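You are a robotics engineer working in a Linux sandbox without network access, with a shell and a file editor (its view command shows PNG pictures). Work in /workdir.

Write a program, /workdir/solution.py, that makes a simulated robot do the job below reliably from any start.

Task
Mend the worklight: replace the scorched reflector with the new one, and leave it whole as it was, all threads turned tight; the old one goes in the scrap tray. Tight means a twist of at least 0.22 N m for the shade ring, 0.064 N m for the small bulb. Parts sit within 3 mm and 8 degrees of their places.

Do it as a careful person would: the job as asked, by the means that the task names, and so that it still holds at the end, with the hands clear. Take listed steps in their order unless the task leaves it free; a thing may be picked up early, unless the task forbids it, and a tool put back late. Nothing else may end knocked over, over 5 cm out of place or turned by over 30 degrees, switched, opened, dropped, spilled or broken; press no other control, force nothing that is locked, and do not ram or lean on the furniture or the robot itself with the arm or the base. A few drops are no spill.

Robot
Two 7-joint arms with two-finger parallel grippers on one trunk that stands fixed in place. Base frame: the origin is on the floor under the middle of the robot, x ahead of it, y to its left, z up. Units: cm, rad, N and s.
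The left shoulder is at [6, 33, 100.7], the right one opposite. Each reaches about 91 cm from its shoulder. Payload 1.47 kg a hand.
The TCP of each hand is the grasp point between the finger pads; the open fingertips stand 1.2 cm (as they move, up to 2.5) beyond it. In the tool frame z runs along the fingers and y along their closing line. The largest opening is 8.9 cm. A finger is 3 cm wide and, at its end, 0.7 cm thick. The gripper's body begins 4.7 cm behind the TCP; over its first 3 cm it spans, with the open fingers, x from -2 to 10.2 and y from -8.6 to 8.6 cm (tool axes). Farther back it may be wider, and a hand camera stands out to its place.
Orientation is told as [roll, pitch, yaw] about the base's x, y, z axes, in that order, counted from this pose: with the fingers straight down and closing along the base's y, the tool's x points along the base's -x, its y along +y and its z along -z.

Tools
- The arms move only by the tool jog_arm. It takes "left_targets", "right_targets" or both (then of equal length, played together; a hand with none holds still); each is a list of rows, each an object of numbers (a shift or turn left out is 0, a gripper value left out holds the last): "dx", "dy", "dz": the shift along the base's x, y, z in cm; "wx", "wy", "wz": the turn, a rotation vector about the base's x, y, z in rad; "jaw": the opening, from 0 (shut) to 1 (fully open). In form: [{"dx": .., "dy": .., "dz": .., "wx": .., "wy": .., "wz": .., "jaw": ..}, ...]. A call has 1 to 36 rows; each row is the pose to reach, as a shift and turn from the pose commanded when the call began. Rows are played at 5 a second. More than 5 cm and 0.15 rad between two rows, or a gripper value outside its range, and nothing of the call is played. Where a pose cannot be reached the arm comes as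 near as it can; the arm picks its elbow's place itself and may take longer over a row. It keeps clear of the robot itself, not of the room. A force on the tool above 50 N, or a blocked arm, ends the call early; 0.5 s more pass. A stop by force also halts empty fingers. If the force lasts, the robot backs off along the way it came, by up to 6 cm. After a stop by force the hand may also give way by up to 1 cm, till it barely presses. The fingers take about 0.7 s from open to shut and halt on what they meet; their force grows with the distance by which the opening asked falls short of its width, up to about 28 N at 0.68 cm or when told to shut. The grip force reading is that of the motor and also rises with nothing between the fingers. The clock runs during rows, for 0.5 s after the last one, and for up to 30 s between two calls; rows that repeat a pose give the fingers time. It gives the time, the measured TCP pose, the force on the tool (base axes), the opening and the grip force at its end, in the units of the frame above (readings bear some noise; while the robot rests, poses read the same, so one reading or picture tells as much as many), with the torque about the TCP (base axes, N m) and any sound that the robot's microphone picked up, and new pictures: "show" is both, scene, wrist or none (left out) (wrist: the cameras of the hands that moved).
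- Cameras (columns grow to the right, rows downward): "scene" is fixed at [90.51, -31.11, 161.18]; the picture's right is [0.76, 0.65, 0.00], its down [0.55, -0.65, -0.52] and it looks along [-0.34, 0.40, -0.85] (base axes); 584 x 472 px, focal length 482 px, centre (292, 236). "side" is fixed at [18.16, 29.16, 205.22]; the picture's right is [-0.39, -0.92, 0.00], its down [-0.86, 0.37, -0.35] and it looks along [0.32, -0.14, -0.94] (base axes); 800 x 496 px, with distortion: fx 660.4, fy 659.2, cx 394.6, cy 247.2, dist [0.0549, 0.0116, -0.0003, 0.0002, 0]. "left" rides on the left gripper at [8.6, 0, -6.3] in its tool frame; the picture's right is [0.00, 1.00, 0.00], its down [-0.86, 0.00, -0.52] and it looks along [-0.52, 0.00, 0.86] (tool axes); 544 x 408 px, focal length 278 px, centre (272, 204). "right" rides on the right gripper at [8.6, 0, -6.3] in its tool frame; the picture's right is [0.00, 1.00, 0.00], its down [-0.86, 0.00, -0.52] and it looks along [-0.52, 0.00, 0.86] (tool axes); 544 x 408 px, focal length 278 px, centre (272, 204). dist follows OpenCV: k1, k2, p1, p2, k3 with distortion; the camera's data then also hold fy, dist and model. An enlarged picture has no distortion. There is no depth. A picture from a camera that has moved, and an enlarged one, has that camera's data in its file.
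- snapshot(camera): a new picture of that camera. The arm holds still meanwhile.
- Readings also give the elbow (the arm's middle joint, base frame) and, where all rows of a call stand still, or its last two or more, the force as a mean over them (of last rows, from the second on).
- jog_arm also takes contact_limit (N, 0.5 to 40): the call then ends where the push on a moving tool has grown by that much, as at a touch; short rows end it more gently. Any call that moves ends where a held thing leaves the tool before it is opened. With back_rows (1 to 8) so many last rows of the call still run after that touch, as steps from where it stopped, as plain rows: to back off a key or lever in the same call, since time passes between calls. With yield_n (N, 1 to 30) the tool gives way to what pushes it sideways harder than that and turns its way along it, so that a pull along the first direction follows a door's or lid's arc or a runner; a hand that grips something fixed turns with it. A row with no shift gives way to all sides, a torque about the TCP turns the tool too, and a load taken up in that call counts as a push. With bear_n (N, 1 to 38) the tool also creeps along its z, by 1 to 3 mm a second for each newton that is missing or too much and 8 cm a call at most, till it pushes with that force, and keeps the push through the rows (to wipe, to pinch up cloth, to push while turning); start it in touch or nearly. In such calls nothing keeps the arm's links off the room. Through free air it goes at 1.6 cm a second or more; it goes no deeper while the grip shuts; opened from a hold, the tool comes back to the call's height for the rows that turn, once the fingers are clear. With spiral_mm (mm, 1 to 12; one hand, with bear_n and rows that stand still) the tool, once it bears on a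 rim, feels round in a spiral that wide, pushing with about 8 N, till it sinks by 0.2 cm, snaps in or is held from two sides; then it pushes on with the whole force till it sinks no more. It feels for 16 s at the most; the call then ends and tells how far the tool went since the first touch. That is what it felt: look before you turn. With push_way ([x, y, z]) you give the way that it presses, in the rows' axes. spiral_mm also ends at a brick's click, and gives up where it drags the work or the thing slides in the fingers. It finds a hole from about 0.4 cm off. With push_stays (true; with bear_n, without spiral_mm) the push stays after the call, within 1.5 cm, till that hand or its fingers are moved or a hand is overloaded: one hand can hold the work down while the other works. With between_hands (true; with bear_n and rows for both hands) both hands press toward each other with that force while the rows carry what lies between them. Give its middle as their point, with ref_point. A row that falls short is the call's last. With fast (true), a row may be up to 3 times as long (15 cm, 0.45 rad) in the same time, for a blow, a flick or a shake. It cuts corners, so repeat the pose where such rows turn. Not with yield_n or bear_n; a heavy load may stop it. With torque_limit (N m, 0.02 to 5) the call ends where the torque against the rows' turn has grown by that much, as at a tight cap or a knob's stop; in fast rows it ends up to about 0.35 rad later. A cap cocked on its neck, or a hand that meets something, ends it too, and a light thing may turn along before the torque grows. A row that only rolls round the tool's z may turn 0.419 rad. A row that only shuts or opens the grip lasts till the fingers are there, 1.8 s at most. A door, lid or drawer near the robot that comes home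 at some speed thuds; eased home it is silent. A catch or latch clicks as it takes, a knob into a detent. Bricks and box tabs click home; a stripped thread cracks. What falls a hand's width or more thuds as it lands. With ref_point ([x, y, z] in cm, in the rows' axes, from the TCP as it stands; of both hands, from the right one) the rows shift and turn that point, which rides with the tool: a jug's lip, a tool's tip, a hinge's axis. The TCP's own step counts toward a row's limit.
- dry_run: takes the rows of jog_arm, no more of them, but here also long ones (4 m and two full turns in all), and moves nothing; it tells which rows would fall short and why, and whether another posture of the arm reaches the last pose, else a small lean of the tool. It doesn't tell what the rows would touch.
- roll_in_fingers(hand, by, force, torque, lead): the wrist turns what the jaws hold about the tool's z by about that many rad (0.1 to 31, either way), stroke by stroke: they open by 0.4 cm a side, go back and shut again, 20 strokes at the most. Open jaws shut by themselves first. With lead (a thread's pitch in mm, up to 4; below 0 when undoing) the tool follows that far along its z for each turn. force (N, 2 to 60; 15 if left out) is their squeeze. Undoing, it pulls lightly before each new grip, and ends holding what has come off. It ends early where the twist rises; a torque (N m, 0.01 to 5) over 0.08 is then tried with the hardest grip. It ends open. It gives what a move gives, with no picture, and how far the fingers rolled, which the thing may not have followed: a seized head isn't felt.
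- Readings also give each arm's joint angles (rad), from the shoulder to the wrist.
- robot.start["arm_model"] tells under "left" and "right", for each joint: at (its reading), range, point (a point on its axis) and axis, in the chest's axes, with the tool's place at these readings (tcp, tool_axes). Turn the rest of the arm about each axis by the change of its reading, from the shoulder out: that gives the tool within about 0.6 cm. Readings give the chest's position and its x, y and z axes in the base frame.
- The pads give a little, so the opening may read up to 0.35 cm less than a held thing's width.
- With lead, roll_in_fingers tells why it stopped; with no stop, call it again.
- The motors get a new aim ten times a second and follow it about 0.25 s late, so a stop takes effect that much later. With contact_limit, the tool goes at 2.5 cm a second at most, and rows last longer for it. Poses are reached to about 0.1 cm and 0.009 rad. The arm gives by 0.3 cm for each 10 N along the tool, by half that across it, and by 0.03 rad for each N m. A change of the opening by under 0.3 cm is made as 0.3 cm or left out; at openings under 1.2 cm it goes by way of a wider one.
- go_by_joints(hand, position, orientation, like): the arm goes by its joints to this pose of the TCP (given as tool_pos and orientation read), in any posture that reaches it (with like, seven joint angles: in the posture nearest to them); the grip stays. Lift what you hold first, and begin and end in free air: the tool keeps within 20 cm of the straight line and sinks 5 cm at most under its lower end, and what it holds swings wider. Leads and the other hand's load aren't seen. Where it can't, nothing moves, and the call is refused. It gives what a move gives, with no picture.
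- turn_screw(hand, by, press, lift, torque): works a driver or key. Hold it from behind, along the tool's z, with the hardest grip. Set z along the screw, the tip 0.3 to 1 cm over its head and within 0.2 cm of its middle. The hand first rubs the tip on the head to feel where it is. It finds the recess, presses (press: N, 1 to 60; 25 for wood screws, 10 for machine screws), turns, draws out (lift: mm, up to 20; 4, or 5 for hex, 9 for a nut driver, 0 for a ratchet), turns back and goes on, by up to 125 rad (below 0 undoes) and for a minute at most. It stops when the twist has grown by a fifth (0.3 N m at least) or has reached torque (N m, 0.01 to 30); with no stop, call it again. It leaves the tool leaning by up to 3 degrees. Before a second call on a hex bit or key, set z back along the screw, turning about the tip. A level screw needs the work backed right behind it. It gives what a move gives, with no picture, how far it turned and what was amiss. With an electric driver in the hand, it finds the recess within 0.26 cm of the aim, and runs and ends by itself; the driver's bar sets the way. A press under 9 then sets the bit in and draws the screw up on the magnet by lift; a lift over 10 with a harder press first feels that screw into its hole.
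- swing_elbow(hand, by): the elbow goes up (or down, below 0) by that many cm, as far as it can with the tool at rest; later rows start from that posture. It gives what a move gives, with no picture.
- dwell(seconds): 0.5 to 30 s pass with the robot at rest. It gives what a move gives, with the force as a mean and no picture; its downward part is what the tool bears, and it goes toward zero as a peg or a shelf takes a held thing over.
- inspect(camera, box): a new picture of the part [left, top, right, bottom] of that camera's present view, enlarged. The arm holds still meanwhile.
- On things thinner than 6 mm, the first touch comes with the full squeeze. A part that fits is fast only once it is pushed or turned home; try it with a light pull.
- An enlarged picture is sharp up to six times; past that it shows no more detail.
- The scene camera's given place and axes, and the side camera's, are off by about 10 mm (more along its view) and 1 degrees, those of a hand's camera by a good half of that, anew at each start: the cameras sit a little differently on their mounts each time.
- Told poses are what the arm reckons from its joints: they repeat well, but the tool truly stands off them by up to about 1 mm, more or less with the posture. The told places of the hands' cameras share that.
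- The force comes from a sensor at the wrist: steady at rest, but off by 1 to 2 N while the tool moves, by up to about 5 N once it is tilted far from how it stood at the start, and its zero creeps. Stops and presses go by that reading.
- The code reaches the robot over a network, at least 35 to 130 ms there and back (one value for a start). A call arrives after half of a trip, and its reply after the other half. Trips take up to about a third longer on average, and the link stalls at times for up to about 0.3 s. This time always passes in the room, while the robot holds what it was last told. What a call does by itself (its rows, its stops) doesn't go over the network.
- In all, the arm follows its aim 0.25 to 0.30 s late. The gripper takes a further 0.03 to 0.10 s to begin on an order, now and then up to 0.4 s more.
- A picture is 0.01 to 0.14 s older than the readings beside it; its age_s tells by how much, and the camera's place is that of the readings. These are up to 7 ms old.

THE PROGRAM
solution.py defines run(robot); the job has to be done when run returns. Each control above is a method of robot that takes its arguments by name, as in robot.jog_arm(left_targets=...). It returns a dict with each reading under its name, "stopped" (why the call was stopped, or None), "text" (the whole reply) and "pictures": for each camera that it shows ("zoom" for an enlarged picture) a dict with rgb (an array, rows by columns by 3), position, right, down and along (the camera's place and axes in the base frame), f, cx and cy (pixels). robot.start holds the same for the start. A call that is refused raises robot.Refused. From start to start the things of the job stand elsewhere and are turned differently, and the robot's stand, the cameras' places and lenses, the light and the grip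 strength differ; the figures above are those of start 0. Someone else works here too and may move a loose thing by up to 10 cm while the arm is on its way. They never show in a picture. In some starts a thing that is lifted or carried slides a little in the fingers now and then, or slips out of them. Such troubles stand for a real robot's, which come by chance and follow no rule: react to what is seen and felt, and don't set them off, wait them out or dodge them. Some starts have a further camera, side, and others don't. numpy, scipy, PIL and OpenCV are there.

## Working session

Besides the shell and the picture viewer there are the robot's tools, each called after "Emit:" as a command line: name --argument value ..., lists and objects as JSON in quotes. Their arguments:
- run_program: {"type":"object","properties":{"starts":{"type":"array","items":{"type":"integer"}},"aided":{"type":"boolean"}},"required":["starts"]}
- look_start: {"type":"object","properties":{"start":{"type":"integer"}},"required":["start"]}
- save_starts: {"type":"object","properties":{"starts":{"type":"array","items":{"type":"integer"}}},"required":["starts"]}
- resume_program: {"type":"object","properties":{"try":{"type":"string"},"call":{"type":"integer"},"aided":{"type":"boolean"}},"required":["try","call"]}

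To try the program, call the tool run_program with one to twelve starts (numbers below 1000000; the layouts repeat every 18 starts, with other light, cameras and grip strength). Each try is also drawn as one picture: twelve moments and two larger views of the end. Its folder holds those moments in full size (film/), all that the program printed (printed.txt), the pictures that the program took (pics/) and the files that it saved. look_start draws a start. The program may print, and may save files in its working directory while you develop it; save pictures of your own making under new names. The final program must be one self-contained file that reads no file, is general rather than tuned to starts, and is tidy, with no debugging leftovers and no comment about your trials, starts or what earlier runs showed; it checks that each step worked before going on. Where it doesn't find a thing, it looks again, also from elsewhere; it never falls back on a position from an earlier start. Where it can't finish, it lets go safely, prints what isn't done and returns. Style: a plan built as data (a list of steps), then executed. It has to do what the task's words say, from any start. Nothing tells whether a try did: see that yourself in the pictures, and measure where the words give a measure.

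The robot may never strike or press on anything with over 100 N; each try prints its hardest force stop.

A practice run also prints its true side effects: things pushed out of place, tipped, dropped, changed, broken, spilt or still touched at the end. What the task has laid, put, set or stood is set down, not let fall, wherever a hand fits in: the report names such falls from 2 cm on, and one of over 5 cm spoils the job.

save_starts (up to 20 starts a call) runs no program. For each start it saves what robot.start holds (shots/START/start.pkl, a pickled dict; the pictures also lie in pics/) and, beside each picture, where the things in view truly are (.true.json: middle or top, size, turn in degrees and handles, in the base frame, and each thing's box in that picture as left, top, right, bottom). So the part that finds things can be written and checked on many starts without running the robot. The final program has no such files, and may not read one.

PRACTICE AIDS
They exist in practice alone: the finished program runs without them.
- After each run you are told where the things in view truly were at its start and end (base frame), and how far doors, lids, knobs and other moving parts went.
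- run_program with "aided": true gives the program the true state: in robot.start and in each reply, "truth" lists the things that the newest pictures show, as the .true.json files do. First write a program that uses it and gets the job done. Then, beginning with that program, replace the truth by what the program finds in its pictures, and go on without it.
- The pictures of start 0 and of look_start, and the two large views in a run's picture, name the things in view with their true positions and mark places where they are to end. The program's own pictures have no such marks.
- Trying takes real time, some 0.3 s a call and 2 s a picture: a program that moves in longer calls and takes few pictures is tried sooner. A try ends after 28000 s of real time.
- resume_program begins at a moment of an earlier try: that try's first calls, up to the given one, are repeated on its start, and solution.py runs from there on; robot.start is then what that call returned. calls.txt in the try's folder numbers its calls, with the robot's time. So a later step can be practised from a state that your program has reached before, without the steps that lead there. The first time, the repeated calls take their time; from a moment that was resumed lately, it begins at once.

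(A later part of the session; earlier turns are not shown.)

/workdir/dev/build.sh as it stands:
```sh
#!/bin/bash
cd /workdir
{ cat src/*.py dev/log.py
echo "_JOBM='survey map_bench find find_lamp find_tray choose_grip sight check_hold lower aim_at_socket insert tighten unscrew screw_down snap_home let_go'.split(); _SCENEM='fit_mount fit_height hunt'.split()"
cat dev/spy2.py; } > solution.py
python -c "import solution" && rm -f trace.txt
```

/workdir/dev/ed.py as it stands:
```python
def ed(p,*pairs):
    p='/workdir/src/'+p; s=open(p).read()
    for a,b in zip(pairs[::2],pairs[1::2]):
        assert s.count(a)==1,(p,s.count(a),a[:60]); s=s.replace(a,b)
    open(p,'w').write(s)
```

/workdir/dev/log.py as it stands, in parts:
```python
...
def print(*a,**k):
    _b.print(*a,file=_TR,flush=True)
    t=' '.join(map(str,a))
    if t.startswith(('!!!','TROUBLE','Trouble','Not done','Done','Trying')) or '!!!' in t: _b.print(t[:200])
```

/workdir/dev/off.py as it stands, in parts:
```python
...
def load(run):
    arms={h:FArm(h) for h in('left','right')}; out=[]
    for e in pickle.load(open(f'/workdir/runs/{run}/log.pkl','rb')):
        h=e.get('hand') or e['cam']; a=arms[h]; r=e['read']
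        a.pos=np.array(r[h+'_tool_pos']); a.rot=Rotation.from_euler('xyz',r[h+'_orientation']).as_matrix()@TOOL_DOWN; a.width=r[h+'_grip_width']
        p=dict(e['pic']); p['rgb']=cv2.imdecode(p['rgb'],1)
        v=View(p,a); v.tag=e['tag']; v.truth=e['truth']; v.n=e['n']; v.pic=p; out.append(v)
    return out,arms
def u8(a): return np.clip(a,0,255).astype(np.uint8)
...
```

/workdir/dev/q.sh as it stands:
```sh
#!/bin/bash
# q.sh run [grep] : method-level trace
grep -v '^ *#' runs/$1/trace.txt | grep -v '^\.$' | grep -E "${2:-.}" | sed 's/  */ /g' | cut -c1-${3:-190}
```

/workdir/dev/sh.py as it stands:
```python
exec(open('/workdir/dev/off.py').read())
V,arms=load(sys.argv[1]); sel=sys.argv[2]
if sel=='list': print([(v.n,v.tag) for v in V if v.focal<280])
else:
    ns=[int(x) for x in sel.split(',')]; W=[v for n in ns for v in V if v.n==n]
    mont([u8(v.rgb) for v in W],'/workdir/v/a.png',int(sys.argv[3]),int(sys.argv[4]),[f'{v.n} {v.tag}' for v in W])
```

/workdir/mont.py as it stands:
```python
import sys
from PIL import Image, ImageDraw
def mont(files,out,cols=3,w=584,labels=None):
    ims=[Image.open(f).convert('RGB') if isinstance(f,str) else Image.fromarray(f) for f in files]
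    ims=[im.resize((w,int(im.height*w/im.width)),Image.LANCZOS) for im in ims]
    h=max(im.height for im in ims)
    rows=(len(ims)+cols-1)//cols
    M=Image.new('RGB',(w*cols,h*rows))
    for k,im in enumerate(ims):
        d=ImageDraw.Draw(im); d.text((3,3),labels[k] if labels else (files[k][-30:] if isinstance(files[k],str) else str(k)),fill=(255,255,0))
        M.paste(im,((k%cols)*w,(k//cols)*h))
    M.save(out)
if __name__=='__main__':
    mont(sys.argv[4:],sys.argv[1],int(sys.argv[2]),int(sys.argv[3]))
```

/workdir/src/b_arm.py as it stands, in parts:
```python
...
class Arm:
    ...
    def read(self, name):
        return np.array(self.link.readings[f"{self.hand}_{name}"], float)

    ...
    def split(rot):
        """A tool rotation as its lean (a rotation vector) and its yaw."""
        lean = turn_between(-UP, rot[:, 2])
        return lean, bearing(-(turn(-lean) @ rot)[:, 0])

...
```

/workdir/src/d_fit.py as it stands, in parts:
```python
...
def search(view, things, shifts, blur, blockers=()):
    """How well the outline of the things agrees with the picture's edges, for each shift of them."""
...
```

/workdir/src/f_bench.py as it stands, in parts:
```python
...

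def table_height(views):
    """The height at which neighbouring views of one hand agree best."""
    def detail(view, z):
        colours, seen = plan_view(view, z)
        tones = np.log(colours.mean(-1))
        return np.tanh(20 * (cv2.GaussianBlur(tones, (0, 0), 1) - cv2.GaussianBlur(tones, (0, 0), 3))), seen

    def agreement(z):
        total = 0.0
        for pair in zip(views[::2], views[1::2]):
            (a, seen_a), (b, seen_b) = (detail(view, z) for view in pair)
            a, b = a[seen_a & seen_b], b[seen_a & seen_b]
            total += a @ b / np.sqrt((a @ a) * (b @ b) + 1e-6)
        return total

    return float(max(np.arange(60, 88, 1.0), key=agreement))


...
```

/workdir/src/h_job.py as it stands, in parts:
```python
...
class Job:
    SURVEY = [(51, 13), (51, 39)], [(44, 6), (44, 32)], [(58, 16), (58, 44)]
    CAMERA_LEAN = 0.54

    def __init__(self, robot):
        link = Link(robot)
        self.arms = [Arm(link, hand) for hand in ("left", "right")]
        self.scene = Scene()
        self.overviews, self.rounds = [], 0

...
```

Emit:
run_program --starts '[23,27,36,37,39,42,43,44,48,49,51,52]' --aided true

```text
start 23: the program ran to its end; ended at 769 s after 314 calls; force stops 0; side effects: none; picture: runs/033_start23/film.png
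truly, at the start (base frame, cm): worklight middle [72.0, 12.3, 77.3], turned -86.0 degrees; new reflector middle [69.6, 35.8, 73.5], turned 103.0 degrees; shade ring middle [72.0, 12.3, 81.5], turned -86.0 degrees; small bulb middle [72.0, 12.3, 84.3], turned -86.0 degrees; wire guard middle [72.0, 12.3, 85.4], turned -86.0 degrees; scorched reflector middle [72.0, 12.3, 81.9], turned -86.0 degrees; scrap tray top [73.0, -31.3, 72.4], turned -91.0 degrees
truly, at the end (base frame, cm): worklight middle [72.1, 12.5, 77.3], turned -90.0 degrees; new reflector middle [72.1, 12.5, 81.9], turned 78.0 degrees; shade ring middle [72.1, 12.5, 81.5], turned -111.0 degrees; small bulb middle [72.1, 12.5, 84.3], turned -98.0 degrees; wire guard middle [72.1, 12.5, 85.4], turned -86.0 degrees; scorched reflector middle [73.1, -31.0, 73.9], turned -137.0 degrees; scrap tray top [73.0, -31.3, 72.4], turned -91.0 degrees; pliers handle middle [79.7, 64.4, 81.0], turned to 0.0 degrees (shut 0.0, open 36.0); steel pliers middle [80.2, 63.2, 80.9], turned -90.0 degrees; extension cord middle [68.2, 53.2, 67.3]; black screwdriver middle [81.6, 72.0, 81.4], turned 95.0 degrees; insulating tape roll middle [86.4, 67.1, 81.4], turned -70.0 degrees; scrap tray middle [73.0, -31.3, 73.7], turned -91.0 degrees; glass cup middle [91.6, 63.9, 83.9], turned -90.0 degrees; plug cover middle [88.3, 47.0, 73.1], turned 48.0 degrees; lead plug middle [88.3, 47.0, 72.4], turned 48.0 degrees
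truly, parts that move: pliers handle turns from 0 (shut) to 36 (open) degrees: 0 at the start, 0 to 0 on the way, 0 at the end; right box flap turns from 0 (shut) to 212 (open) degrees: 212 at the start, 212 to 212 on the way, 212 at the end; outlet switch turns from -12 (shut) to 12 (open) degrees: -12 at the start, -12 to -12 on the way, -12 at the end
Done: the worklight is whole again, and the scorched reflector is in the tray.

start 27: the program ran to its end; ended at 767 s after 317 calls; force stops 0; side effects: none; picture: runs/033_start27/film.png
truly, at the start (base frame, cm): worklight middle [65.7, -17.7, 77.3], turned -118.0 degrees; new reflector middle [66.2, 17.6, 73.5], turned 1.0 degrees; shade ring middle [65.7, -17.7, 81.5], turned -118.0 degrees; small bulb middle [65.7, -17.7, 84.3], turned -118.0 degrees; wire guard middle [65.7, -17.7, 85.4], turned -118.0 degrees; scorched reflector middle [65.7, -17.7, 81.9], turned -118.0 degrees; scrap tray top [70.6, -45.0, 72.4], turned -82.0 degrees; scrap tray middle [70.6, -45.0, 73.7], turned -82.0 degrees
truly, at the end (base frame, cm): worklight middle [65.7, -17.6, 77.3], turned -120.0 degrees; new reflector middle [65.7, -17.5, 81.9], turned -58.0 degrees; shade ring middle [65.7, -17.6, 81.5], turned -130.0 degrees; small bulb middle [65.7, -17.6, 84.3], turned 59.0 degrees; wire guard middle [65.7, -17.6, 85.4], turned -119.0 degrees; scorched reflector middle [70.6, -45.0, 73.9], turned -143.0 degrees; scrap tray top [70.6, -45.0, 72.4], turned -82.0 degrees; steel pliers middle [75.2, 53.2, 80.9], turned -90.0 degrees; scrap tray middle [70.6, -45.0, 73.7], turned -82.0 degrees; extension cord middle [63.2, 43.2, 67.3]; black lamp plug middle [88.5, -50.9, 72.7], turned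 -150.0 degrees; white plug middle [88.7, 37.0, 76.1], turned 172.0 degrees
truly, parts that move: pliers handle turns from 0 (shut) to 36 (open) degrees: 0 at the start, 0 to 0 on the way, 0 at the end; outlet switch turns from -12 (shut) to 12 (open) degrees: -12 at the start, -12 to -12 on the way, -12 at the end; lamp switch turns from -12 (shut) to 12 (open) degrees: -12 at the start, -12 to -12 on the way, -12 at the end; top bench drawer slides from 0 (shut) to 414 (open) mm: 0 at the start, 0 to 0 on the way, 0 at the end; middle bench drawer slides from 0 (shut) to 414 (open) mm: 0 at the start, 0 to 0 on the way, 0 at the end
Done: the worklight is whole again, and the scorched reflector is in the tray.

start 36: the program ran to its end; ended at 721 s after 304 calls; force stops 0; side effects: none; picture: runs/033_start36/film.png
truly, at the start (base frame, cm): worklight middle [60.0, 11.2, 77.3], turned -48.0 degrees; new reflector middle [60.3, 31.2, 73.5], turned 154.0 degrees; shade ring middle [60.0, 11.2, 81.5], turned -48.0 degrees; small bulb middle [60.0, 11.2, 84.3], turned -48.0 degrees; wire guard middle [60.0, 11.2, 85.4], turned -48.0 degrees; scorched reflector middle [60.0, 11.2, 81.9], turned -48.0 degrees; scrap tray top [65.6, -11.7, 72.4], turned -102.0 degrees; scrap tray middle [65.6, -11.7, 73.7], turned -102.0 degrees
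truly, at the end (base frame, cm): worklight middle [59.9, 11.2, 77.3], turned -54.0 degrees; new reflector middle [60.1, 11.3, 81.9], turned 126.0 degrees; shade ring middle [59.9, 11.2, 81.5], turned 127.0 degrees; small bulb middle [59.9, 11.2, 84.3], turned 124.0 degrees; wire guard middle [59.9, 11.2, 85.4], turned -41.0 degrees; scorched reflector middle [65.6, -11.3, 73.9], turned -17.0 degrees; scrap tray top [65.6, -11.7, 72.4], turned -102.0 degrees; steel pliers middle [70.2, 73.2, 80.9], turned -90.0 degrees; pliers handle middle [69.7, 74.4, 81.0], turned to 0.0 degrees (shut 0.0, open 36.0); extension cord middle [58.2, 63.2, 67.3]; plug cover middle [78.3, 57.0, 73.1], turned 48.0 degrees; insulating tape roll middle [76.4, 77.1, 81.4], turned -70.0 degrees; glass cup middle [81.6, 73.9, 83.9], turned -90.0 degrees; lead plug middle [78.3, 57.0, 72.4], turned 48.0 degrees; three-way socket block middle [78.7, 47.3, 73.0], turned -171.0 degrees; white plug middle [83.7, 57.0, 76.1], turned 172.0 degrees
truly, parts that move: pliers handle turns from 0 (shut) to 36 (open) degrees: 0 at the start, 0 to 0 on the way, 0 at the end; outlet switch turns from -12 (shut) to 12 (open) degrees: -12 at the start, -12 to -12 on the way, -12 at the end
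Done: the worklight is whole again, and the scorched reflector is in the tray.

start 37: the program ran to its end; ended at 486 s after 258 calls; force stops 4, the hardest at 50 N; side effects: lamp ring is still touched; picture: runs/033_start37/film.png
truly, at the start (base frame, cm): worklight middle [64.7, -0.4, 77.3], turned -125.0 degrees; new reflector middle [66.3, 21.7, 73.5], turned -4.0 degrees; shade ring middle [64.7, -0.4, 81.5], turned -125.0 degrees; small bulb middle [64.7, -0.4, 84.3], turned -125.0 degrees; wire guard middle [64.7, -0.4, 85.4], turned -125.0 degrees; scorched reflector middle [64.7, -0.4, 81.9], turned -125.0 degrees; scrap tray top [70.9, -25.4, 72.4], turned -80.0 degrees
truly, at the end (base frame, cm): worklight middle [64.7, -0.4, 77.3], turned -125.0 degrees; new reflector middle [66.3, 21.7, 73.5], turned -4.0 degrees; shade ring middle [67.1, 51.8, 76.0], turned -88.0 degrees; small bulb middle [73.1, 10.0, 75.7], turned 89.0 degrees; wire guard middle [70.1, 40.1, 75.6], turned -81.0 degrees; scorched reflector middle [64.7, -0.4, 81.9], turned -125.0 degrees; scrap tray top [70.9, -25.4, 72.4], turned -80.0 degrees; extension cord middle [63.2, 53.2, 67.3]; steel pliers middle [75.2, 63.2, 80.9], turned -90.0 degrees; pliers handle middle [74.7, 64.4, 81.0], turned to 0.0 degrees (shut 0.0, open 36.0); plug cover middle [83.3, 47.0, 73.1], turned 48.0 degrees; lead plug middle [83.3, 47.0, 72.4], turned 48.0 degrees; insulating tape roll middle [81.4, 67.1, 81.4], turned -70.0 degrees; white plug middle [88.7, 47.0, 76.1], turned 172.0 degrees; three-way socket block middle [83.7, 37.3, 73.0], turned -171.0 degrees; black screwdriver middle [76.6, 72.0, 81.4], turned 95.0 degrees
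truly, parts that move: pliers handle turns from 0 (shut) to 36 (open) degrees: 0 at the start, 0 to 0 on the way, 0 at the end
Trouble: the left arm was stopped: stopped in row 4 (left hand): the force on the tool passed its limit at 50 N (the readings are from after the stop); the commanded pose is now the measured one.
Trouble: the shade ring did not come down on the bare table.
Trouble: the shade ring did not come down on the bare table.
Trouble: the left arm was stopped: stopped in row 4 (left hand): the force on the tool passed its limit at 50 N (the readings are from after the stop); the commanded pose is now the measured one.
Trouble: the shade ring did not come down on the bare table.
Trouble: the shade ring did not come down on the bare table.
Trouble: the shade ring did not come down on the bare table.
Trouble: the shade ring did not come down on the bare table.
Trouble: the shade ring did not come down on the bare table.
Trouble: the shade ring did not come down on the bare table.
Trouble: the left arm was stopped: stopped in row 4 (left hand): the force on the tool passed its limit at 50 N (the readings are from after the stop); the commanded pose is now the measured one.
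Trouble: the left arm was stopped: stopped in row 4 (left hand): the force on the tool passed its limit at 50 N (the readings are from after the stop); the commanded pose is now the measured one.
Trouble: the shade ring did not come down on the bare table.
Trouble: the shade ring did not come down on the bare table.
Not done: unscrew the shade ring; put the scorched reflector in the scrap tray; put on the new reflector; screw the shade ring tight; screw the bulb tight; snap on the guard; take the hands clear.

start 39: the program ran to its end; ended at 444 s after 224 calls; force stops 2, the hardest at 50 N; side effects: lamp ring is still touched; picture: runs/033_start39/film.png
truly, at the start (base frame, cm): worklight middle [65.5, 10.0, 77.3], turned -108.0 degrees; new reflector middle [67.1, 44.5, 73.5], turned -174.0 degrees; shade ring middle [65.5, 10.0, 81.5], turned -108.0 degrees; small bulb middle [65.5, 10.0, 84.3], turned -108.0 degrees; wire guard middle [65.5, 10.0, 85.4], turned -108.0 degrees; scorched reflector middle [65.5, 10.0, 81.9], turned -108.0 degrees; scrap tray top [73.0, -17.0, 72.4], turned -87.0 degrees
truly, at the end (base frame, cm): worklight middle [65.5, 10.0, 77.3], turned -108.0 degrees; new reflector middle [67.1, 44.5, 73.5], turned -174.0 degrees; shade ring middle [67.0, 62.0, 75.9], turned -54.0 degrees; small bulb middle [76.2, 19.9, 75.7], turned -85.0 degrees; wire guard middle [70.2, 27.0, 75.6], turned -92.0 degrees; scorched reflector middle [65.5, 10.0, 81.9], turned -108.0 degrees; scrap tray top [73.0, -17.0, 72.4], turned -87.0 degrees; extension cord middle [63.2, 63.2, 67.3]; steel pliers middle [75.2, 73.2, 80.9], turned -90.0 degrees; pliers handle middle [74.7, 74.4, 81.0], turned to 0.0 degrees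 (shut 0.0, open 36.0); plug cover middle [83.3, 57.0, 73.1], turned 48.0 degrees; lead plug middle [83.3, 57.0, 72.4], turned 48.0 degrees; insulating tape roll middle [81.4, 77.1, 81.4], turned -70.0 degrees; white plug middle [88.7, 57.0, 76.1], turned 172.0 degrees; three-way socket block middle [83.6, 47.4, 73.0], turned -171.0 degrees; black screwdriver middle [76.6, 82.0, 81.4], turned 95.0 degrees
truly, parts that move: pliers handle turns from 0 (shut) to 36 (open) degrees: 0 at the start, 0 to 0 on the way, 0 at the end
Trouble: the shade ring did not come down on the bare table.
Trouble: the shade ring did not come down on the bare table.
Trouble: the shade ring did not come down on the bare table.
Trouble: the shade ring did not come down on the bare table.
Trouble: the shade ring did not come down on the bare table.
Trouble: the shade ring did not come down on the bare table.
Trouble: the left arm was stopped: stopped in row 4 (left hand): the force on the tool passed its limit at 50 N (the readings are from after the stop); the commanded pose is now the measured one.
Trouble: the shade ring did not come down on the bare table.
Trouble: the shade ring did not come down on the bare table.
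Trouble: the shade ring did not come down on the bare table.
Trouble: the shade ring did not come down on the bare table.
Trouble: the left arm was stopped: stopped in row 4 (left hand): the force on the tool passed its limit at 50 N (the readings are from after the stop); the commanded pose is now the measured one.
Trouble: the shade ring did not come down on the bare table.
Trouble: the shade ring did not come down on the bare table.
Not done: unscrew the shade ring; put the scorched reflector in the scrap tray; put on the new reflector; screw the shade ring tight; screw the bulb tight; snap on the guard; take the hands clear.

start 42: the program ran to its end; ended at 755 s after 319 calls; force stops 0; side effects: none; picture: runs/033_start42/film.png
truly, at the start (base frame, cm): worklight middle [49.7, 2.9, 77.3], turned -125.0 degrees; new reflector middle [50.3, 29.6, 73.5], turned 98.0 degrees; shade ring middle [49.7, 2.9, 81.5], turned -125.0 degrees; small bulb middle [49.7, 2.9, 84.3], turned -125.0 degrees; wire guard middle [49.7, 2.9, 85.4], turned -125.0 degrees; scorched reflector middle [49.7, 2.9, 81.9], turned -125.0 degrees; scrap tray top [52.6, -29.4, 72.4], turned -96.0 degrees; scrap tray middle [52.6, -29.4, 73.7], turned -96.0 degrees
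truly, at the end (base frame, cm): worklight middle [49.7, 2.9, 77.3], turned -127.0 degrees; new reflector middle [49.7, 3.0, 81.9], turned 65.0 degrees; shade ring middle [49.7, 2.9, 81.5], turned 55.0 degrees; small bulb middle [49.7, 2.9, 84.3], turned -146.0 degrees; wire guard middle [49.7, 2.9, 85.4], turned -125.0 degrees; scorched reflector middle [52.4, -29.5, 73.9], turned -77.0 degrees; scrap tray top [52.6, -29.4, 72.4], turned -96.0 degrees; glass cup middle [71.6, 63.9, 83.9], turned -90.0 degrees; insulating tape roll middle [66.4, 67.1, 81.4], turned -70.0 degrees; black screwdriver middle [61.6, 72.0, 81.4], turned 95.0 degrees; left box flap middle [79.7, 54.9, 79.0], turned to 204.0 degrees (shut 0.0, open 204.0); extension cord middle [48.2, 53.2, 67.3]; white plug middle [74.1, 39.7, 75.6], turned -161.0 degrees; three-way socket block middle [68.6, 37.4, 73.0], turned -171.0 degrees; black lamp plug middle [73.5, -40.9, 72.7], turned -150.0 degrees; white plug middle [76.2, 37.0, 76.6], turned 109.0 degrees
truly, parts that move: outlet switch turns from -12 (shut) to 12 (open) degrees: -12 at the start, -12 to -12 on the way, -12 at the end; top bench drawer slides from 0 (shut) to 414 (open) mm: 0 at the start, 0 to 0 on the way, 0 at the end; pliers handle turns from 0 (shut) to 36 (open) degrees: 0 at the start, 0 to 0 on the way, 0 at the end; left box flap turns from 0 (shut) to 204 (open) degrees: 204 at the start, 204 to 204 on the way, 204 at the end; right box flap turns from 0 (shut) to 212 (open) degrees: 212 at the start, 212 to 212 on the way, 212 at the end
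Done: the worklight is whole again, and the scorched reflector is in the tray.

start 43: the program ran to its end; ended at 500 s after 262 calls; force stops 3, the hardest at 50 N; side effects: lamp ring is still touched; picture: runs/033_start43/film.png
truly, at the start (base frame, cm): worklight middle [64.6, 5.7, 77.3], turned -104.0 degrees; new reflector middle [65.4, 25.8, 73.5], turned 90.0 degrees; shade ring middle [64.6, 5.7, 81.5], turned -104.0 degrees; small bulb middle [64.6, 5.7, 84.3], turned -104.0 degrees; wire guard middle [64.6, 5.7, 85.4], turned -104.0 degrees; scorched reflector middle [64.6, 5.7, 81.9], turned -104.0 degrees; scrap tray top [72.4, -20.8, 72.4], turned -102.0 degrees; scrap tray middle [72.4, -20.8, 73.7], turned -102.0 degrees
truly, at the end (base frame, cm): worklight middle [64.6, 5.7, 77.3], turned -104.0 degrees; new reflector middle [65.4, 25.8, 73.5], turned 90.0 degrees; shade ring middle [67.1, 56.9, 76.0], turned -56.0 degrees; small bulb middle [75.1, 15.2, 75.7], turned -59.0 degrees; wire guard middle [71.0, 44.1, 75.6], turned -46.0 degrees; scorched reflector middle [64.6, 5.7, 81.9], turned -104.0 degrees; scrap tray top [72.4, -20.8, 72.4], turned -102.0 degrees; extension cord middle [63.2, 58.2, 67.3]; steel pliers middle [75.2, 68.2, 80.9], turned -90.0 degrees; pliers handle middle [74.7, 69.4, 81.0], turned to 0.0 degrees (shut 0.0, open 36.0); plug cover middle [83.3, 52.0, 73.1], turned 48.0 degrees; lead plug middle [83.3, 52.0, 72.4], turned 48.0 degrees; insulating tape roll middle [81.4, 72.1, 81.4], turned -70.0 degrees; white plug middle [88.7, 52.0, 76.1], turned 172.0 degrees; three-way socket block middle [83.7, 42.3, 73.0], turned -171.0 degrees; white plug middle [88.9, 47.6, 74.6],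 turned 1.0 degrees
truly, parts that move: pliers handle turns from 0 (shut) to 36 (open) degrees: 0 at the start, 0 to 0 on the way, 0 at the end
Trouble: the shade ring did not come down on the bare table.
Trouble: the shade ring did not come down on the bare table.
Trouble: the left arm was stopped: stopped in row 4 (left hand): the force on the tool passed its limit at 50 N (the readings are from after the stop); the commanded pose is now the measured one.
Trouble: the shade ring did not come down on the bare table.
Trouble: the shade ring did not come down on the bare table.
Trouble: the shade ring did not come down on the bare table.
Trouble: the left arm was stopped: stopped in row 4 (left hand): the force on the tool passed its limit at 50 N (the readings are from after the stop); the commanded pose is now the measured one.
Trouble: the shade ring did not come down on the bare table.
Trouble: the shade ring did not come down on the bare table.
Trouble: the left arm was stopped: stopped in row 4 (left hand): the force on the tool passed its limit at 50 N (the readings are from after the stop); the commanded pose is now the measured one.
Trouble: the shade ring did not come down on the bare table.
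Trouble: the shade ring did not come down on the bare table.
Trouble: the shade ring did not come down on the bare table.
Trouble: the shade ring did not come down on the bare table.
Not done: unscrew the shade ring; put the scorched reflector in the scrap tray; put on the new reflector; screw the shade ring tight; screw the bulb tight; snap on the guard; take the hands clear.

start 44: the program ran to its end; ended at 741 s after 304 calls; force stops 0; side effects: none; picture: runs/033_start44/film.png
truly, at the start (base frame, cm): worklight middle [57.2, 4.5, 77.3], turned -87.0 degrees; new reflector middle [55.2, 26.5, 73.5], turned -88.0 degrees; shade ring middle [57.2, 4.5, 81.5], turned -87.0 degrees; small bulb middle [57.2, 4.5, 84.3], turned -87.0 degrees; wire guard middle [57.2, 4.5, 85.4], turned -87.0 degrees; scorched reflector middle [57.2, 4.5, 81.9], turned -87.0 degrees; scrap tray top [59.9, -27.1, 72.4], turned -109.0 degrees
truly, at the end (base frame, cm): worklight middle [57.2, 4.5, 77.3], turned -88.0 degrees; new reflector middle [57.3, 4.5, 81.9], turned -111.0 degrees; shade ring middle [57.2, 4.5, 81.5], turned 94.0 degrees; small bulb middle [57.2, 4.5, 84.3], turned 84.0 degrees; wire guard middle [57.2, 4.5, 85.4], turned -82.0 degrees; scorched reflector middle [60.0, -26.8, 73.9], turned -117.0 degrees; scrap tray top [59.9, -27.2, 72.4], turned -109.0 degrees; pliers handle middle [64.7, 64.4, 81.0], turned to 0.0 degrees (shut 0.0, open 36.0); steel pliers middle [65.2, 63.2, 80.9], turned -90.0 degrees; insulating tape roll middle [71.4, 67.1, 81.4], turned -70.0 degrees; glass cup middle [76.6, 63.9, 83.9], turned -90.0 degrees; plug cover middle [73.3, 47.0, 73.1], turned 48.0 degrees; extension cord middle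 [53.2, 53.2, 67.3]; lead plug middle [73.3, 47.0, 72.4], turned 48.0 degrees; white plug middle [78.7, 47.0, 76.1], turned 172.0 degrees; left box flap middle [84.7, 54.8, 79.0], turned to 204.0 degrees (shut 0.0, open 204.0)
truly, parts that move: lamp switch turns from -12 (shut) to 12 (open) degrees: -12 at the start, -12 to -12 on the way, -12 at the end; outlet switch turns from -12 (shut) to 12 (open) degrees: -12 at the start, -12 to -12 on the way, -12 at the end; pliers handle turns from 0 (shut) to 36 (open) degrees: 0 at the start, 0 to 0 on the way, 0 at the end; left box flap turns from 0 (shut) to 204 (open) degrees: 204 at the start, 204 to 204 on the way, 204 at the end
Done: the worklight is whole again, and the scorched reflector is in the tray.

start 48: the program ran to its end; ended at 763 s after 320 calls; force stops 0; side effects: none; picture: runs/033_start48/film.png
truly, at the start (base frame, cm): worklight middle [50.5, -0.1, 77.3], turned -59.0 degrees; new reflector middle [50.5, 23.5, 73.5], turned 76.0 degrees; shade ring middle [50.5, -0.1, 81.5], turned -59.0 degrees; small bulb middle [50.5, -0.1, 84.3], turned -59.0 degrees; wire guard middle [50.5, -0.1, 85.4], turned -59.0 degrees; scorched reflector middle [50.5, -0.1, 81.9], turned -59.0 degrees; scrap tray top [58.3, -32.0, 72.4], turned -92.0 degrees; scrap tray middle [58.3, -32.0, 73.7], turned -92.0 degrees; orange tester screwdriver middle [68.0, 20.1, 72.6], turned -12.0 degrees; white plug middle [72.2, 17.9, 74.0], turned 161.0 degrees; three-way socket block middle [68.7, 32.3, 73.0], turned -171.0 degrees
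truly, at the end (base frame, cm): worklight middle [50.4, -0.1, 77.3], turned -60.0 degrees; new reflector middle [50.3, 0.0, 81.9], turned 48.0 degrees; shade ring middle [50.4, -0.1, 81.5], turned 120.0 degrees; small bulb middle [50.4, -0.1, 84.3], turned 119.0 degrees; wire guard middle [50.4, -0.1, 85.4], turned -21.0 degrees; scorched reflector middle [58.1, -32.0, 73.9], turned -96.0 degrees; scrap tray top [58.3, -32.0, 72.4], turned -92.0 degrees; pliers handle middle [59.7, 59.4, 81.0], turned to 0.0 degrees (shut 0.0, open 36.0); steel pliers middle [60.2, 58.2, 80.9], turned -90.0 degrees; insulating tape roll middle [66.4, 62.1, 81.4], turned -70.0 degrees; glass cup middle [71.6, 58.9, 83.9], turned -90.0 degrees; left box flap middle [79.7, 49.9, 79.0], turned to 204.0 degrees (shut 0.0, open 204.0); plug cover middle [68.3, 42.0, 73.1], turned 48.0 degrees; white plug middle [73.7, 42.0, 76.1], turned 172.0 degrees; lead plug middle [68.3, 42.0, 72.4], turned 48.0 degrees; black lamp plug middle [73.5, -45.9, 72.7], turned -150.0 degrees
truly, parts that move: outlet switch turns from -12 (shut) to 12 (open) degrees: -12 at the start, -12 to -12 on the way, -12 at the end; lamp switch turns from -12 (shut) to 12 (open) degrees: -12 at the start, -12 to -12 on the way, -12 at the end; top bench drawer slides from 0 (shut) to 414 (open) mm: 0 at the start, 0 to 0 on the way, 0 at the end; pliers handle turns from 0 (shut) to 36 (open) degrees: 0 at the start, 0 to 0 on the way, 0 at the end; left box flap turns from 0 (shut) to 204 (open) degrees: 204 at the start, 204 to 204 on the way, 204 at the end
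Trouble: the wire guard is no longer where it was.
Done: the worklight is whole again, and the scorched reflector is in the tray.

start 49: the program ran to its end; ended at 772 s after 319 calls; force stops 0; side effects: none; picture: runs/033_start49/film.png
truly, at the start (base frame, cm): worklight middle [67.2, -12.6, 77.3], turned -67.0 degrees; new reflector middle [61.1, 19.2, 73.5], turned 91.0 degrees; shade ring middle [67.2, -12.6, 81.5], turned -67.0 degrees; small bulb middle [67.2, -12.6, 84.3], turned -67.0 degrees; wire guard middle [67.2, -12.6, 85.4], turned -67.0 degrees; scorched reflector middle [67.2, -12.6, 81.9], turned -67.0 degrees; scrap tray top [63.1, -36.3, 72.4], turned -89.0 degrees; scrap tray middle [63.1, -36.3, 73.7], turned -89.0 degrees
truly, at the end (base frame, cm): worklight middle [67.1, -12.5, 77.3], turned -69.0 degrees; new reflector middle [67.2, -12.3, 81.9], turned 17.0 degrees; shade ring middle [67.1, -12.5, 81.5], turned 103.0 degrees; small bulb middle [67.1, -12.5, 84.3], turned -77.0 degrees; wire guard middle [67.1, -12.5, 85.4], turned -66.0 degrees; scorched reflector middle [63.0, -36.4, 73.9], turned -89.0 degrees; scrap tray top [63.1, -36.3, 72.4], turned -89.0 degrees; pliers handle middle [69.7, 59.4, 81.0], turned to 0.0 degrees (shut 0.0, open 36.0); black screwdriver middle [71.6, 67.0, 81.4], turned 95.0 degrees; extension cord middle [58.2, 48.2, 67.3]; scrap tray middle [63.1, -36.3, 73.7], turned -89.0 degrees; black lamp plug middle [83.5, -45.9, 72.7], turned -150.0 degrees
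truly, parts that move: pliers handle turns from 0 (shut) to 36 (open) degrees: 0 at the start, 0 to 0 on the way, 0 at the end; right box flap turns from 0 (shut) to 212 (open) degrees: 212 at the start, 212 to 212 on the way, 212 at the end; outlet switch turns from -12 (shut) to 12 (open) degrees: -12 at the start, -12 to -12 on the way, -12 at the end; lamp switch turns from -12 (shut) to 12 (open) degrees: -12 at the start, -12 to -12 on the way, -12 at the end; top bench drawer slides from 0 (shut) to 414 (open) mm: 0 at the start, 0 to 0 on the way, 0 at the end
Done: the worklight is whole again, and the scorched reflector is in the tray.

start 51: the program ran to its end; ended at 750 s after 320 calls; force stops 0; side effects: none; picture: runs/033_start51/film.png
truly, at the start (base frame, cm): worklight middle [64.1, -14.4, 77.3], turned -105.0 degrees; new reflector middle [55.3, 22.5, 73.5], turned 150.0 degrees; shade ring middle [64.1, -14.4, 81.5], turned -105.0 degrees; small bulb middle [64.1, -14.4, 84.3], turned -105.0 degrees; wire guard middle [64.1, -14.4, 85.4], turned -105.0 degrees; scorched reflector middle [64.1, -14.4, 81.9], turned -105.0 degrees; scrap tray top [61.0, -36.8, 72.4], turned -80.0 degrees; scrap tray middle [61.0, -36.8, 73.7], turned -80.0 degrees
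truly, at the end (base frame, cm): worklight middle [64.1, -14.4, 77.3], turned -106.0 degrees; new reflector middle [64.1, -14.3, 81.9], turned 82.0 degrees; shade ring middle [64.1, -14.4, 81.5], turned 63.0 degrees; small bulb middle [64.1, -14.4, 84.3], turned 76.0 degrees; wire guard middle [64.1, -14.4, 85.4], turned -108.0 degrees; scorched reflector middle [60.7, -36.8, 73.9], turned -128.0 degrees; scrap tray top [61.0, -36.8, 72.4], turned -80.0 degrees; pliers handle middle [64.7, 59.4, 81.0], turned to 0.0 degrees (shut 0.0, open 36.0); steel pliers middle [65.2, 58.2, 80.9], turned -90.0 degrees; insulating tape roll middle [71.4, 62.1, 81.4], turned -70.0 degrees; black screwdriver middle [66.6, 67.0, 81.4], turned 95.0 degrees; glass cup middle [76.6, 58.9, 83.9], turned -90.0 degrees; scrap tray middle [61.0, -36.8, 73.7], turned -80.0 degrees; extension cord middle [53.2, 48.2, 67.3]; plug cover middle [73.3, 42.0, 73.1], turned 48.0 degrees; lead plug middle [73.3, 42.0, 72.4], turned 48.0 degrees
truly, parts that move: outlet switch turns from -12 (shut) to 12 (open) degrees: -12 at the start, -12 to -12 on the way, -12 at the end; lamp switch turns from -12 (shut) to 12 (open) degrees: -12 at the start, -12 to -12 on the way, -12 at the end; pliers handle turns from 0 (shut) to 36 (open) degrees: 0 at the start, 0 to 0 on the way, 0 at the end; top bench drawer slides from 0 (shut) to 414 (open) mm: 0 at the start, 0 to 0 on the way, 0 at the end
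Trouble: the wire guard is no longer where it was.
Done: the worklight is whole again, and the scorched reflector is in the tray.

start 52: the program ran to its end; ended at 691 s after 304 calls; force stops 0; side effects: none; picture: runs/033_start52/film.png
truly, at the start (base frame, cm): worklight middle [58.6, 9.6, 77.3], turned -60.0 degrees; new reflector middle [58.5, 30.7, 73.5], turned -18.0 degrees; shade ring middle [58.6, 9.6, 81.5], turned -60.0 degrees; small bulb middle [58.6, 9.6, 84.3], turned -60.0 degrees; wire guard middle [58.6, 9.6, 85.4], turned -60.0 degrees; scorched reflector middle [58.6, 9.6, 81.9], turned -60.0 degrees; scrap tray top [63.1, -23.0, 72.4], turned -91.0 degrees
truly, at the end (base frame, cm): worklight middle [58.6, 9.6, 77.3], turned -61.0 degrees; new reflector middle [58.6, 9.7, 81.9], turned -42.0 degrees; shade ring middle [58.6, 9.6, 81.5], turned 120.0 degrees; small bulb middle [58.6, 9.6, 84.3], turned 118.0 degrees; wire guard middle [58.6, 9.6, 85.4], turned -61.0 degrees; scorched reflector middle [63.1, -22.9, 73.9], turned -88.0 degrees; scrap tray top [63.1, -23.0, 72.4], turned -91.0 degrees; pliers handle middle [69.7, 64.4, 81.0], turned to 0.0 degrees (shut 0.0, open 36.0); steel pliers middle [70.2, 63.2, 80.9], turned -90.0 degrees; insulating tape roll middle [76.4, 67.1, 81.4], turned -70.0 degrees; black screwdriver middle [71.6, 72.0, 81.4], turned 95.0 degrees; glass cup middle [81.6, 63.9, 83.9], turned -90.0 degrees; extension cord middle [58.2, 53.2, 67.3]; plug cover middle [78.3, 47.0, 73.1], turned 48.0 degrees; lead plug middle [78.3, 47.0, 72.4], turned 48.0 degrees; white plug middle [83.7, 47.0, 76.1], turned 172.0 degrees
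truly, parts that move: pliers handle turns from 0 (shut) to 36 (open) degrees: 0 at the start, 0 to 0 on the way, 0 at the end
Done: the worklight is whole again, and the scorched reflector is in the tray.
```

```bash
cd /workdir; python dev/sh.py 033_start37 list | cut -c1-900; dev/q.sh 033_start37 | sed -n 14,24p | cut -c1-200; python - <<'E'
exec(open('dev/off.py').read())
V,arms=load('033_start37')
W=[v for v in V if v.tag.startswith('survey')][:2]+[v for v in V if v.focal<280][-1:]
mont([u8(v.rgb) for v in W],'v/a.png',3,520,[f'{v.n} {v.tag}' for v in W])
E
```

```text
[(5, 'survey:'), (7, 'survey:'), (11, 'survey:'), (13, 'survey:'), (15, ''), (17, ''), (19, ''), (24, ''), (26, ''), (28, ''), (33, 'sight:wire guard'), (36, 'sight:wire guard'), (43, 'check_hold:wire guard'), (47, 'check_hold:wire guard'), (56, 'sight:wire guard'), (59, 'sight:small bulb'), (63, 'sight:small bulb'), (67, 'unscrew:small bulb'), (73, 'check_hold:small bulb'), (77, 'check_hold:small bulb'), (87, 'sight:small bulb'), (90, 'sight:shade ring'), (93, 'sight:shade ring'), (97, 'unscrew:shade ring'), (103, 'check_hold:shade ring'), (114, 'check_hold:shade ring'), (128, 'check_hold:shade ring'), (146, 'check_hold:shade ring'), (160, 'check_hold:shade ring'), (174, 'check_hold:shade ring'), (188, 'check_hold:shade ring'), (202, 'check_hold:shade ring'), (216, 'check_hold:shade ring'), (238, 'check_hold:shade ring'), (252, 'check_hold:shade ring')]
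SIGHT wire guar@[70.09 40.04 72.01] table err[-0.01 -0.06 0.04] tilt 0/0 0.06 
LET_GO wire guar@[70.09 40.04 72.01] table err[-0.01 -0.06 0.04] tilt 0/0 
CHOOSE_GRIP small bul@[64.65 -0.39 80.61] lamp err[-0.05 0.01 -0.01] tilt 0/0 left [0. 0. 5.4] [ 0. 0. -1.] 
SIGHT small bul@[64.66 -0.4 80.61] lamp err[-0.04 0. -0.01] tilt 0/0 0.02 
SIGHT small bul@[64.66 -0.38 80.61] lamp err[-0.04 0.02 -0.01] tilt 0/0 0.02 
FIT_HEIGHT small bul@[64.74 -0.39 81.59] lamp err[0.04 0.01 0.06] tilt 0/0 0.98 
UNSCREW small bul@[64.74 -0.39 81.59] lamp err[ 0.04 0.01 -0.64] tilt 0/0 ??? 
CHECK_HOLD small bul@[64.8 -0.44 84.7 ] hand err[ 0.1 -0.02 0.07] tilt 0/0 hold [-0.12 -0.05 5.51] [0.14 0.33] 
CHECK_HOLD small bul@[73.03 9.83 75.08] hand err[-0.06 -0.04 0.15] tilt 1/1 hold [-0.14 0.02 5.47] [ 0.98 -0.05] 
LOWER small bul@[73. 10.01 72.06] hand err[-0.1 0.01 0.03] tilt 0/1 0.05 
SIGHT small bul@[73.05 9.98 72.01] table err[-0.05 -0.02 -0.01] tilt 0/0 0.06 
```

View /workdir/v/a.png

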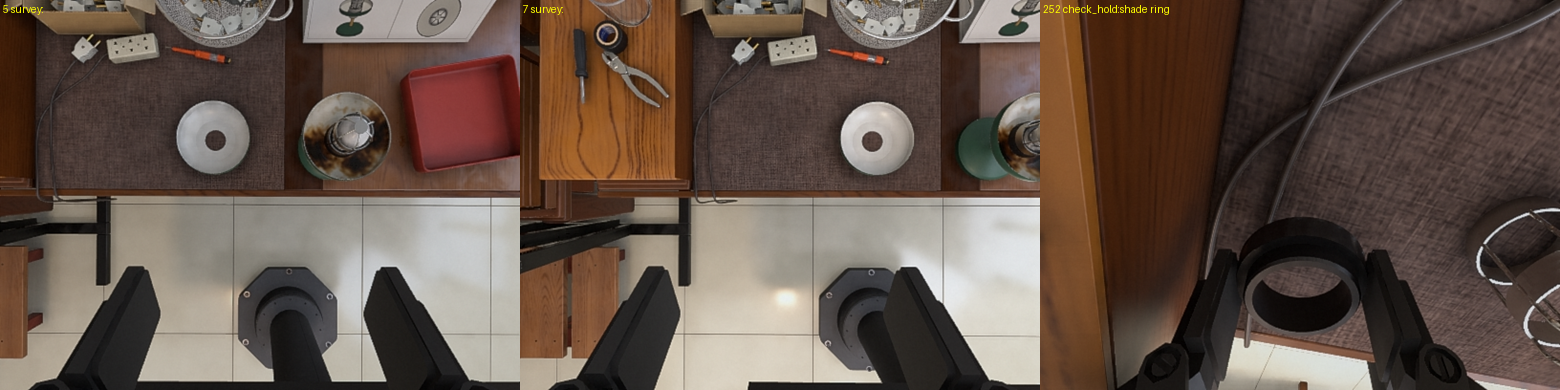

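```bash
cd /workdir; for s in 23 27 36 42 44 48 49 51 52 37 39 43; do echo "== $s"; dev/q.sh 033_start$s '\?\?\?|Trouble: the wire|HUNT|^FIND ' 150 | grep -v -E 'UNSCREW|did not come' | head -6; done
```

```text
== 23
SURVEY worklight@[72.5 13. 73. ] err[0.5 0.7 1. ] tilt 0/0 ??? 
FIT_MOUNT worklight@[72.08 12.52 71.67] err[ 0.08 0.22 -0.33] tilt 0/0 ??? right [ 0.23 0.36 -0.15] [-0.63 -1.59 -0.41] 
FIT_MOUNT worklight@[72.07 12.35 71.48] err[ 0.07 0.05 -0.52] tilt 0/0 ??? left [ 0.54 0.02 -0.11] [-0.27 -1.21 -0.06] 
HUNT new refle@[69.25 35.75 72.08] table err[-0.35 -0.05 0.08] tilt 0/0 1.0 cpu6
FIT_HEIGHT shade rin@[71.97 12.48 81.63] lamp err[-0.03 0.18 0.38] tilt 0/0 ??? 0.95 
== 27
SURVEY worklight@[ 65.5 -18. 73. ] err[-0.2 -0.3 1. ] tilt 0/0 ??? 
HUNT new refle@[66.25 17.5 72.07] table err[ 0.05 -0.1 0.07] tilt 0/0 1.0 cpu5
== 36
SURVEY worklight@[60.5 11.5 74. ] err[0.5 0.3 2. ] tilt 0/0 ??? 
HUNT new refle@[60.5 31.25 72.01] table err[0.2 0.05 0.01] tilt 0/0 1.0 cpu6
== 42
SURVEY worklight@[50.5 3. 74. ] err[0.8 0.1 2. ] tilt 0/0 ??? 
HUNT new refle@[50.5 30. 72. ] table err[0.2 0.4 0. ] tilt 0/0 ??? 1.0 cpu5
CHOOSE_GRIP new refle@[50.5 30. 72. ] table err[0.2 0.4 0. ] tilt 0/0 ??? left [0. 6.65 3.9 ] [ 0. 0. -1.] 
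== 44
SURVEY worklight@[57. 4.5 74. ] err[-0.2 0. 2. ] tilt 0/0 ??? 
HUNT new refle@[55.5 26.5 71.92] table err[ 0.3 0. -0.08] tilt 0/0 1.0 cpu5
== 48
SURVEY worklight@[50.5 -0.5 74. ] err[ 0. -0.4 2. ] tilt 0/0 ??? 
HUNT new refle@[50.5 23.5 72.04] table err[0. 0. 0.04] tilt 0/0 1.0 cpu5
Trouble: the wire guard is no longer where it was.
HUNT wire guar@[60. -3.75 72.04] table err[-0.2 0.05 0.07] tilt 0/0 1.0 
FIND wire guar@[60. -3.75 72.04] table err[-0.2 0.05 0.07] tilt 0/0 
== 49
SURVEY worklight@[ 66.5 -12. 73. ] err[-0.7 0.6 1. ] tilt 0/0 ??? 
FIT_MOUNT worklight@[ 67.28 -12.57 71.29] err[ 0.08 0.03 -0.71] tilt 0/0 ??? right [ 0.43 0.04 -0.66] [-1.05 0.4 0.1 ] 
HUNT new refle@[61.25 19.25 72.13] table err[0.15 0.05 0.13] tilt 0/0 1.0 cpu5
== 51
SURVEY worklight@[ 64.5 -14. 74. ] err[0.4 0.4 2. ] tilt 0/0 ??? 
HUNT new refle@[55.25 22.75 72. ] table err[-0.05 0.25 0. ] tilt 0/0 1.0 cpu6
SIGHT new refle@[ 64.01 -14.73 80.58] lamp err[-0.09 -0.43 0.18] tilt 0/0 ??? 0.36 
LET_GO new refle@[ 64.01 -14.73 80.58] lamp err[-0.09 -0.43 0.18] tilt 0/0 ??? 
Trouble: the wire guard is no longer where it was.
HUNT wire guar@[57. 15.25 72. ] table err[-0.1 0.05 0.03] tilt 0/0 1.0 
== 52
FIT_MOUNT worklight@[58.65 9.62 71.42] err[ 0.05 0.02 -0.58] tilt 0/0 ??? right [ 0.67 0.05 -0.1 ] [-0.49 0.02 0.05] 
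FIT_MOUNT worklight@[58.65 9.57 71.01] err[ 0.05 -0.03 -0.99] tilt 0/0 ??? left [ 0.36 -0.13 -0.27] [-0.45 0.93 0.02] 
HUNT new refle@[58.5 30.75 72.03] table err[0. 0.05 0.03] tilt 0/0 1.0 cpu5
== 37
SURVEY worklight@[64.5 0. 73. ] err[-0.2 0.4 1. ] tilt 0/0 ??? 
HUNT new refle@[66.25 21.75 72.01] table err[-0.05 0.05 0.01] tilt 0/0 1.0 cpu6
== 39
SURVEY worklight@[66. 9. 73.] err[ 0.5 -1. 1. ] tilt 0/0 ??? 
FIT_MOUNT worklight@[65.62 9.97 71.17] err[ 0.12 -0.03 -0.83] tilt 0/0 ??? right [-0.16 -0.48 -0.34] [-0.4 -0.56 0.12] 
HUNT new refle@[67.25 44.75 71.94] table err[ 0.15 0.25 -0.06] tilt 0/0 1.0 cpu5
== 43
SURVEY worklight@[64.5 5.5 73. ] err[-0.1 -0.2 1. ] tilt 0/0 ??? 
HUNT new refle@[65.5 25.75 72.03] table err[ 0.1 -0.05 0.03] tilt 0/0 1.0 cpu6
```

```bash
cd /workdir; cat > dev/holds.py <<'E'
import sys,re,glob
for r in sorted(glob.glob(f'/workdir/runs/{sys.argv[1]}_start*')):
    out=[];last=None
    for l in open(r+'/trace.txt'):
        if l.startswith('CHOOSE_GRIP'): last=None
        if l.startswith('CHECK_HOLD'):
            m=re.search(r'hold \[(.*?)\] \[(.*?)\]',l); f=[float(x) for x in m[1].split()]; a=[float(x) for x in m[2].split()]
            if last and (max(abs(x-y) for x,y in zip(f,last[0]))>.25 or max(abs(x-y) for x,y in zip(a,last[1]))>4): out.append(f"{l[11:20]} {last}->{f,a}")
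            last=(f,a)
    print(r[-7:],*out,sep='\n   ')
E
python dev/holds.py 033 | cut -c1-150
```

```text
start23
start27
start36
start37
start39
start42
start43
start44
   scorched  ([0.01, 6.58, 3.91], [-1.11, -0.6])->([0.0, 6.62, 4.34], [-0.86, 0.81])
start48
   small bul ([-0.08, 0.2, 5.45], [0.79, -1.5])->([-0.02, -0.09, 5.38], [1.55, -1.62])
start49
start51
start52
```

```bash
cd /workdir; python - <<'E'
exec(open('dev/ed.py').read())
ed('h_job.py','SURVEY = [(51, 13), (51, 39)], [(44, 6), (44, 32)], [(58, 16), (58, 44)]','SURVEY = [(53, 13), (53, 36), (53, 59)], [(46, 6), (46, 29), (46, 52)], [(58, 18), (58, 41), (58, 62)]')
ed('f_bench.py','''def table_height(views):''','''def neighbours(views):
    return [(a, b) for a, b in zip(views, views[1:]) if a.arm is b.arm]


def table_height(views):''','zip(views[::2], views[1::2])','neighbours(views)')
E
dev/build.sh; echo "PLAN=PLAN[:1]" >> solution.py
```

```text
(no output)
```

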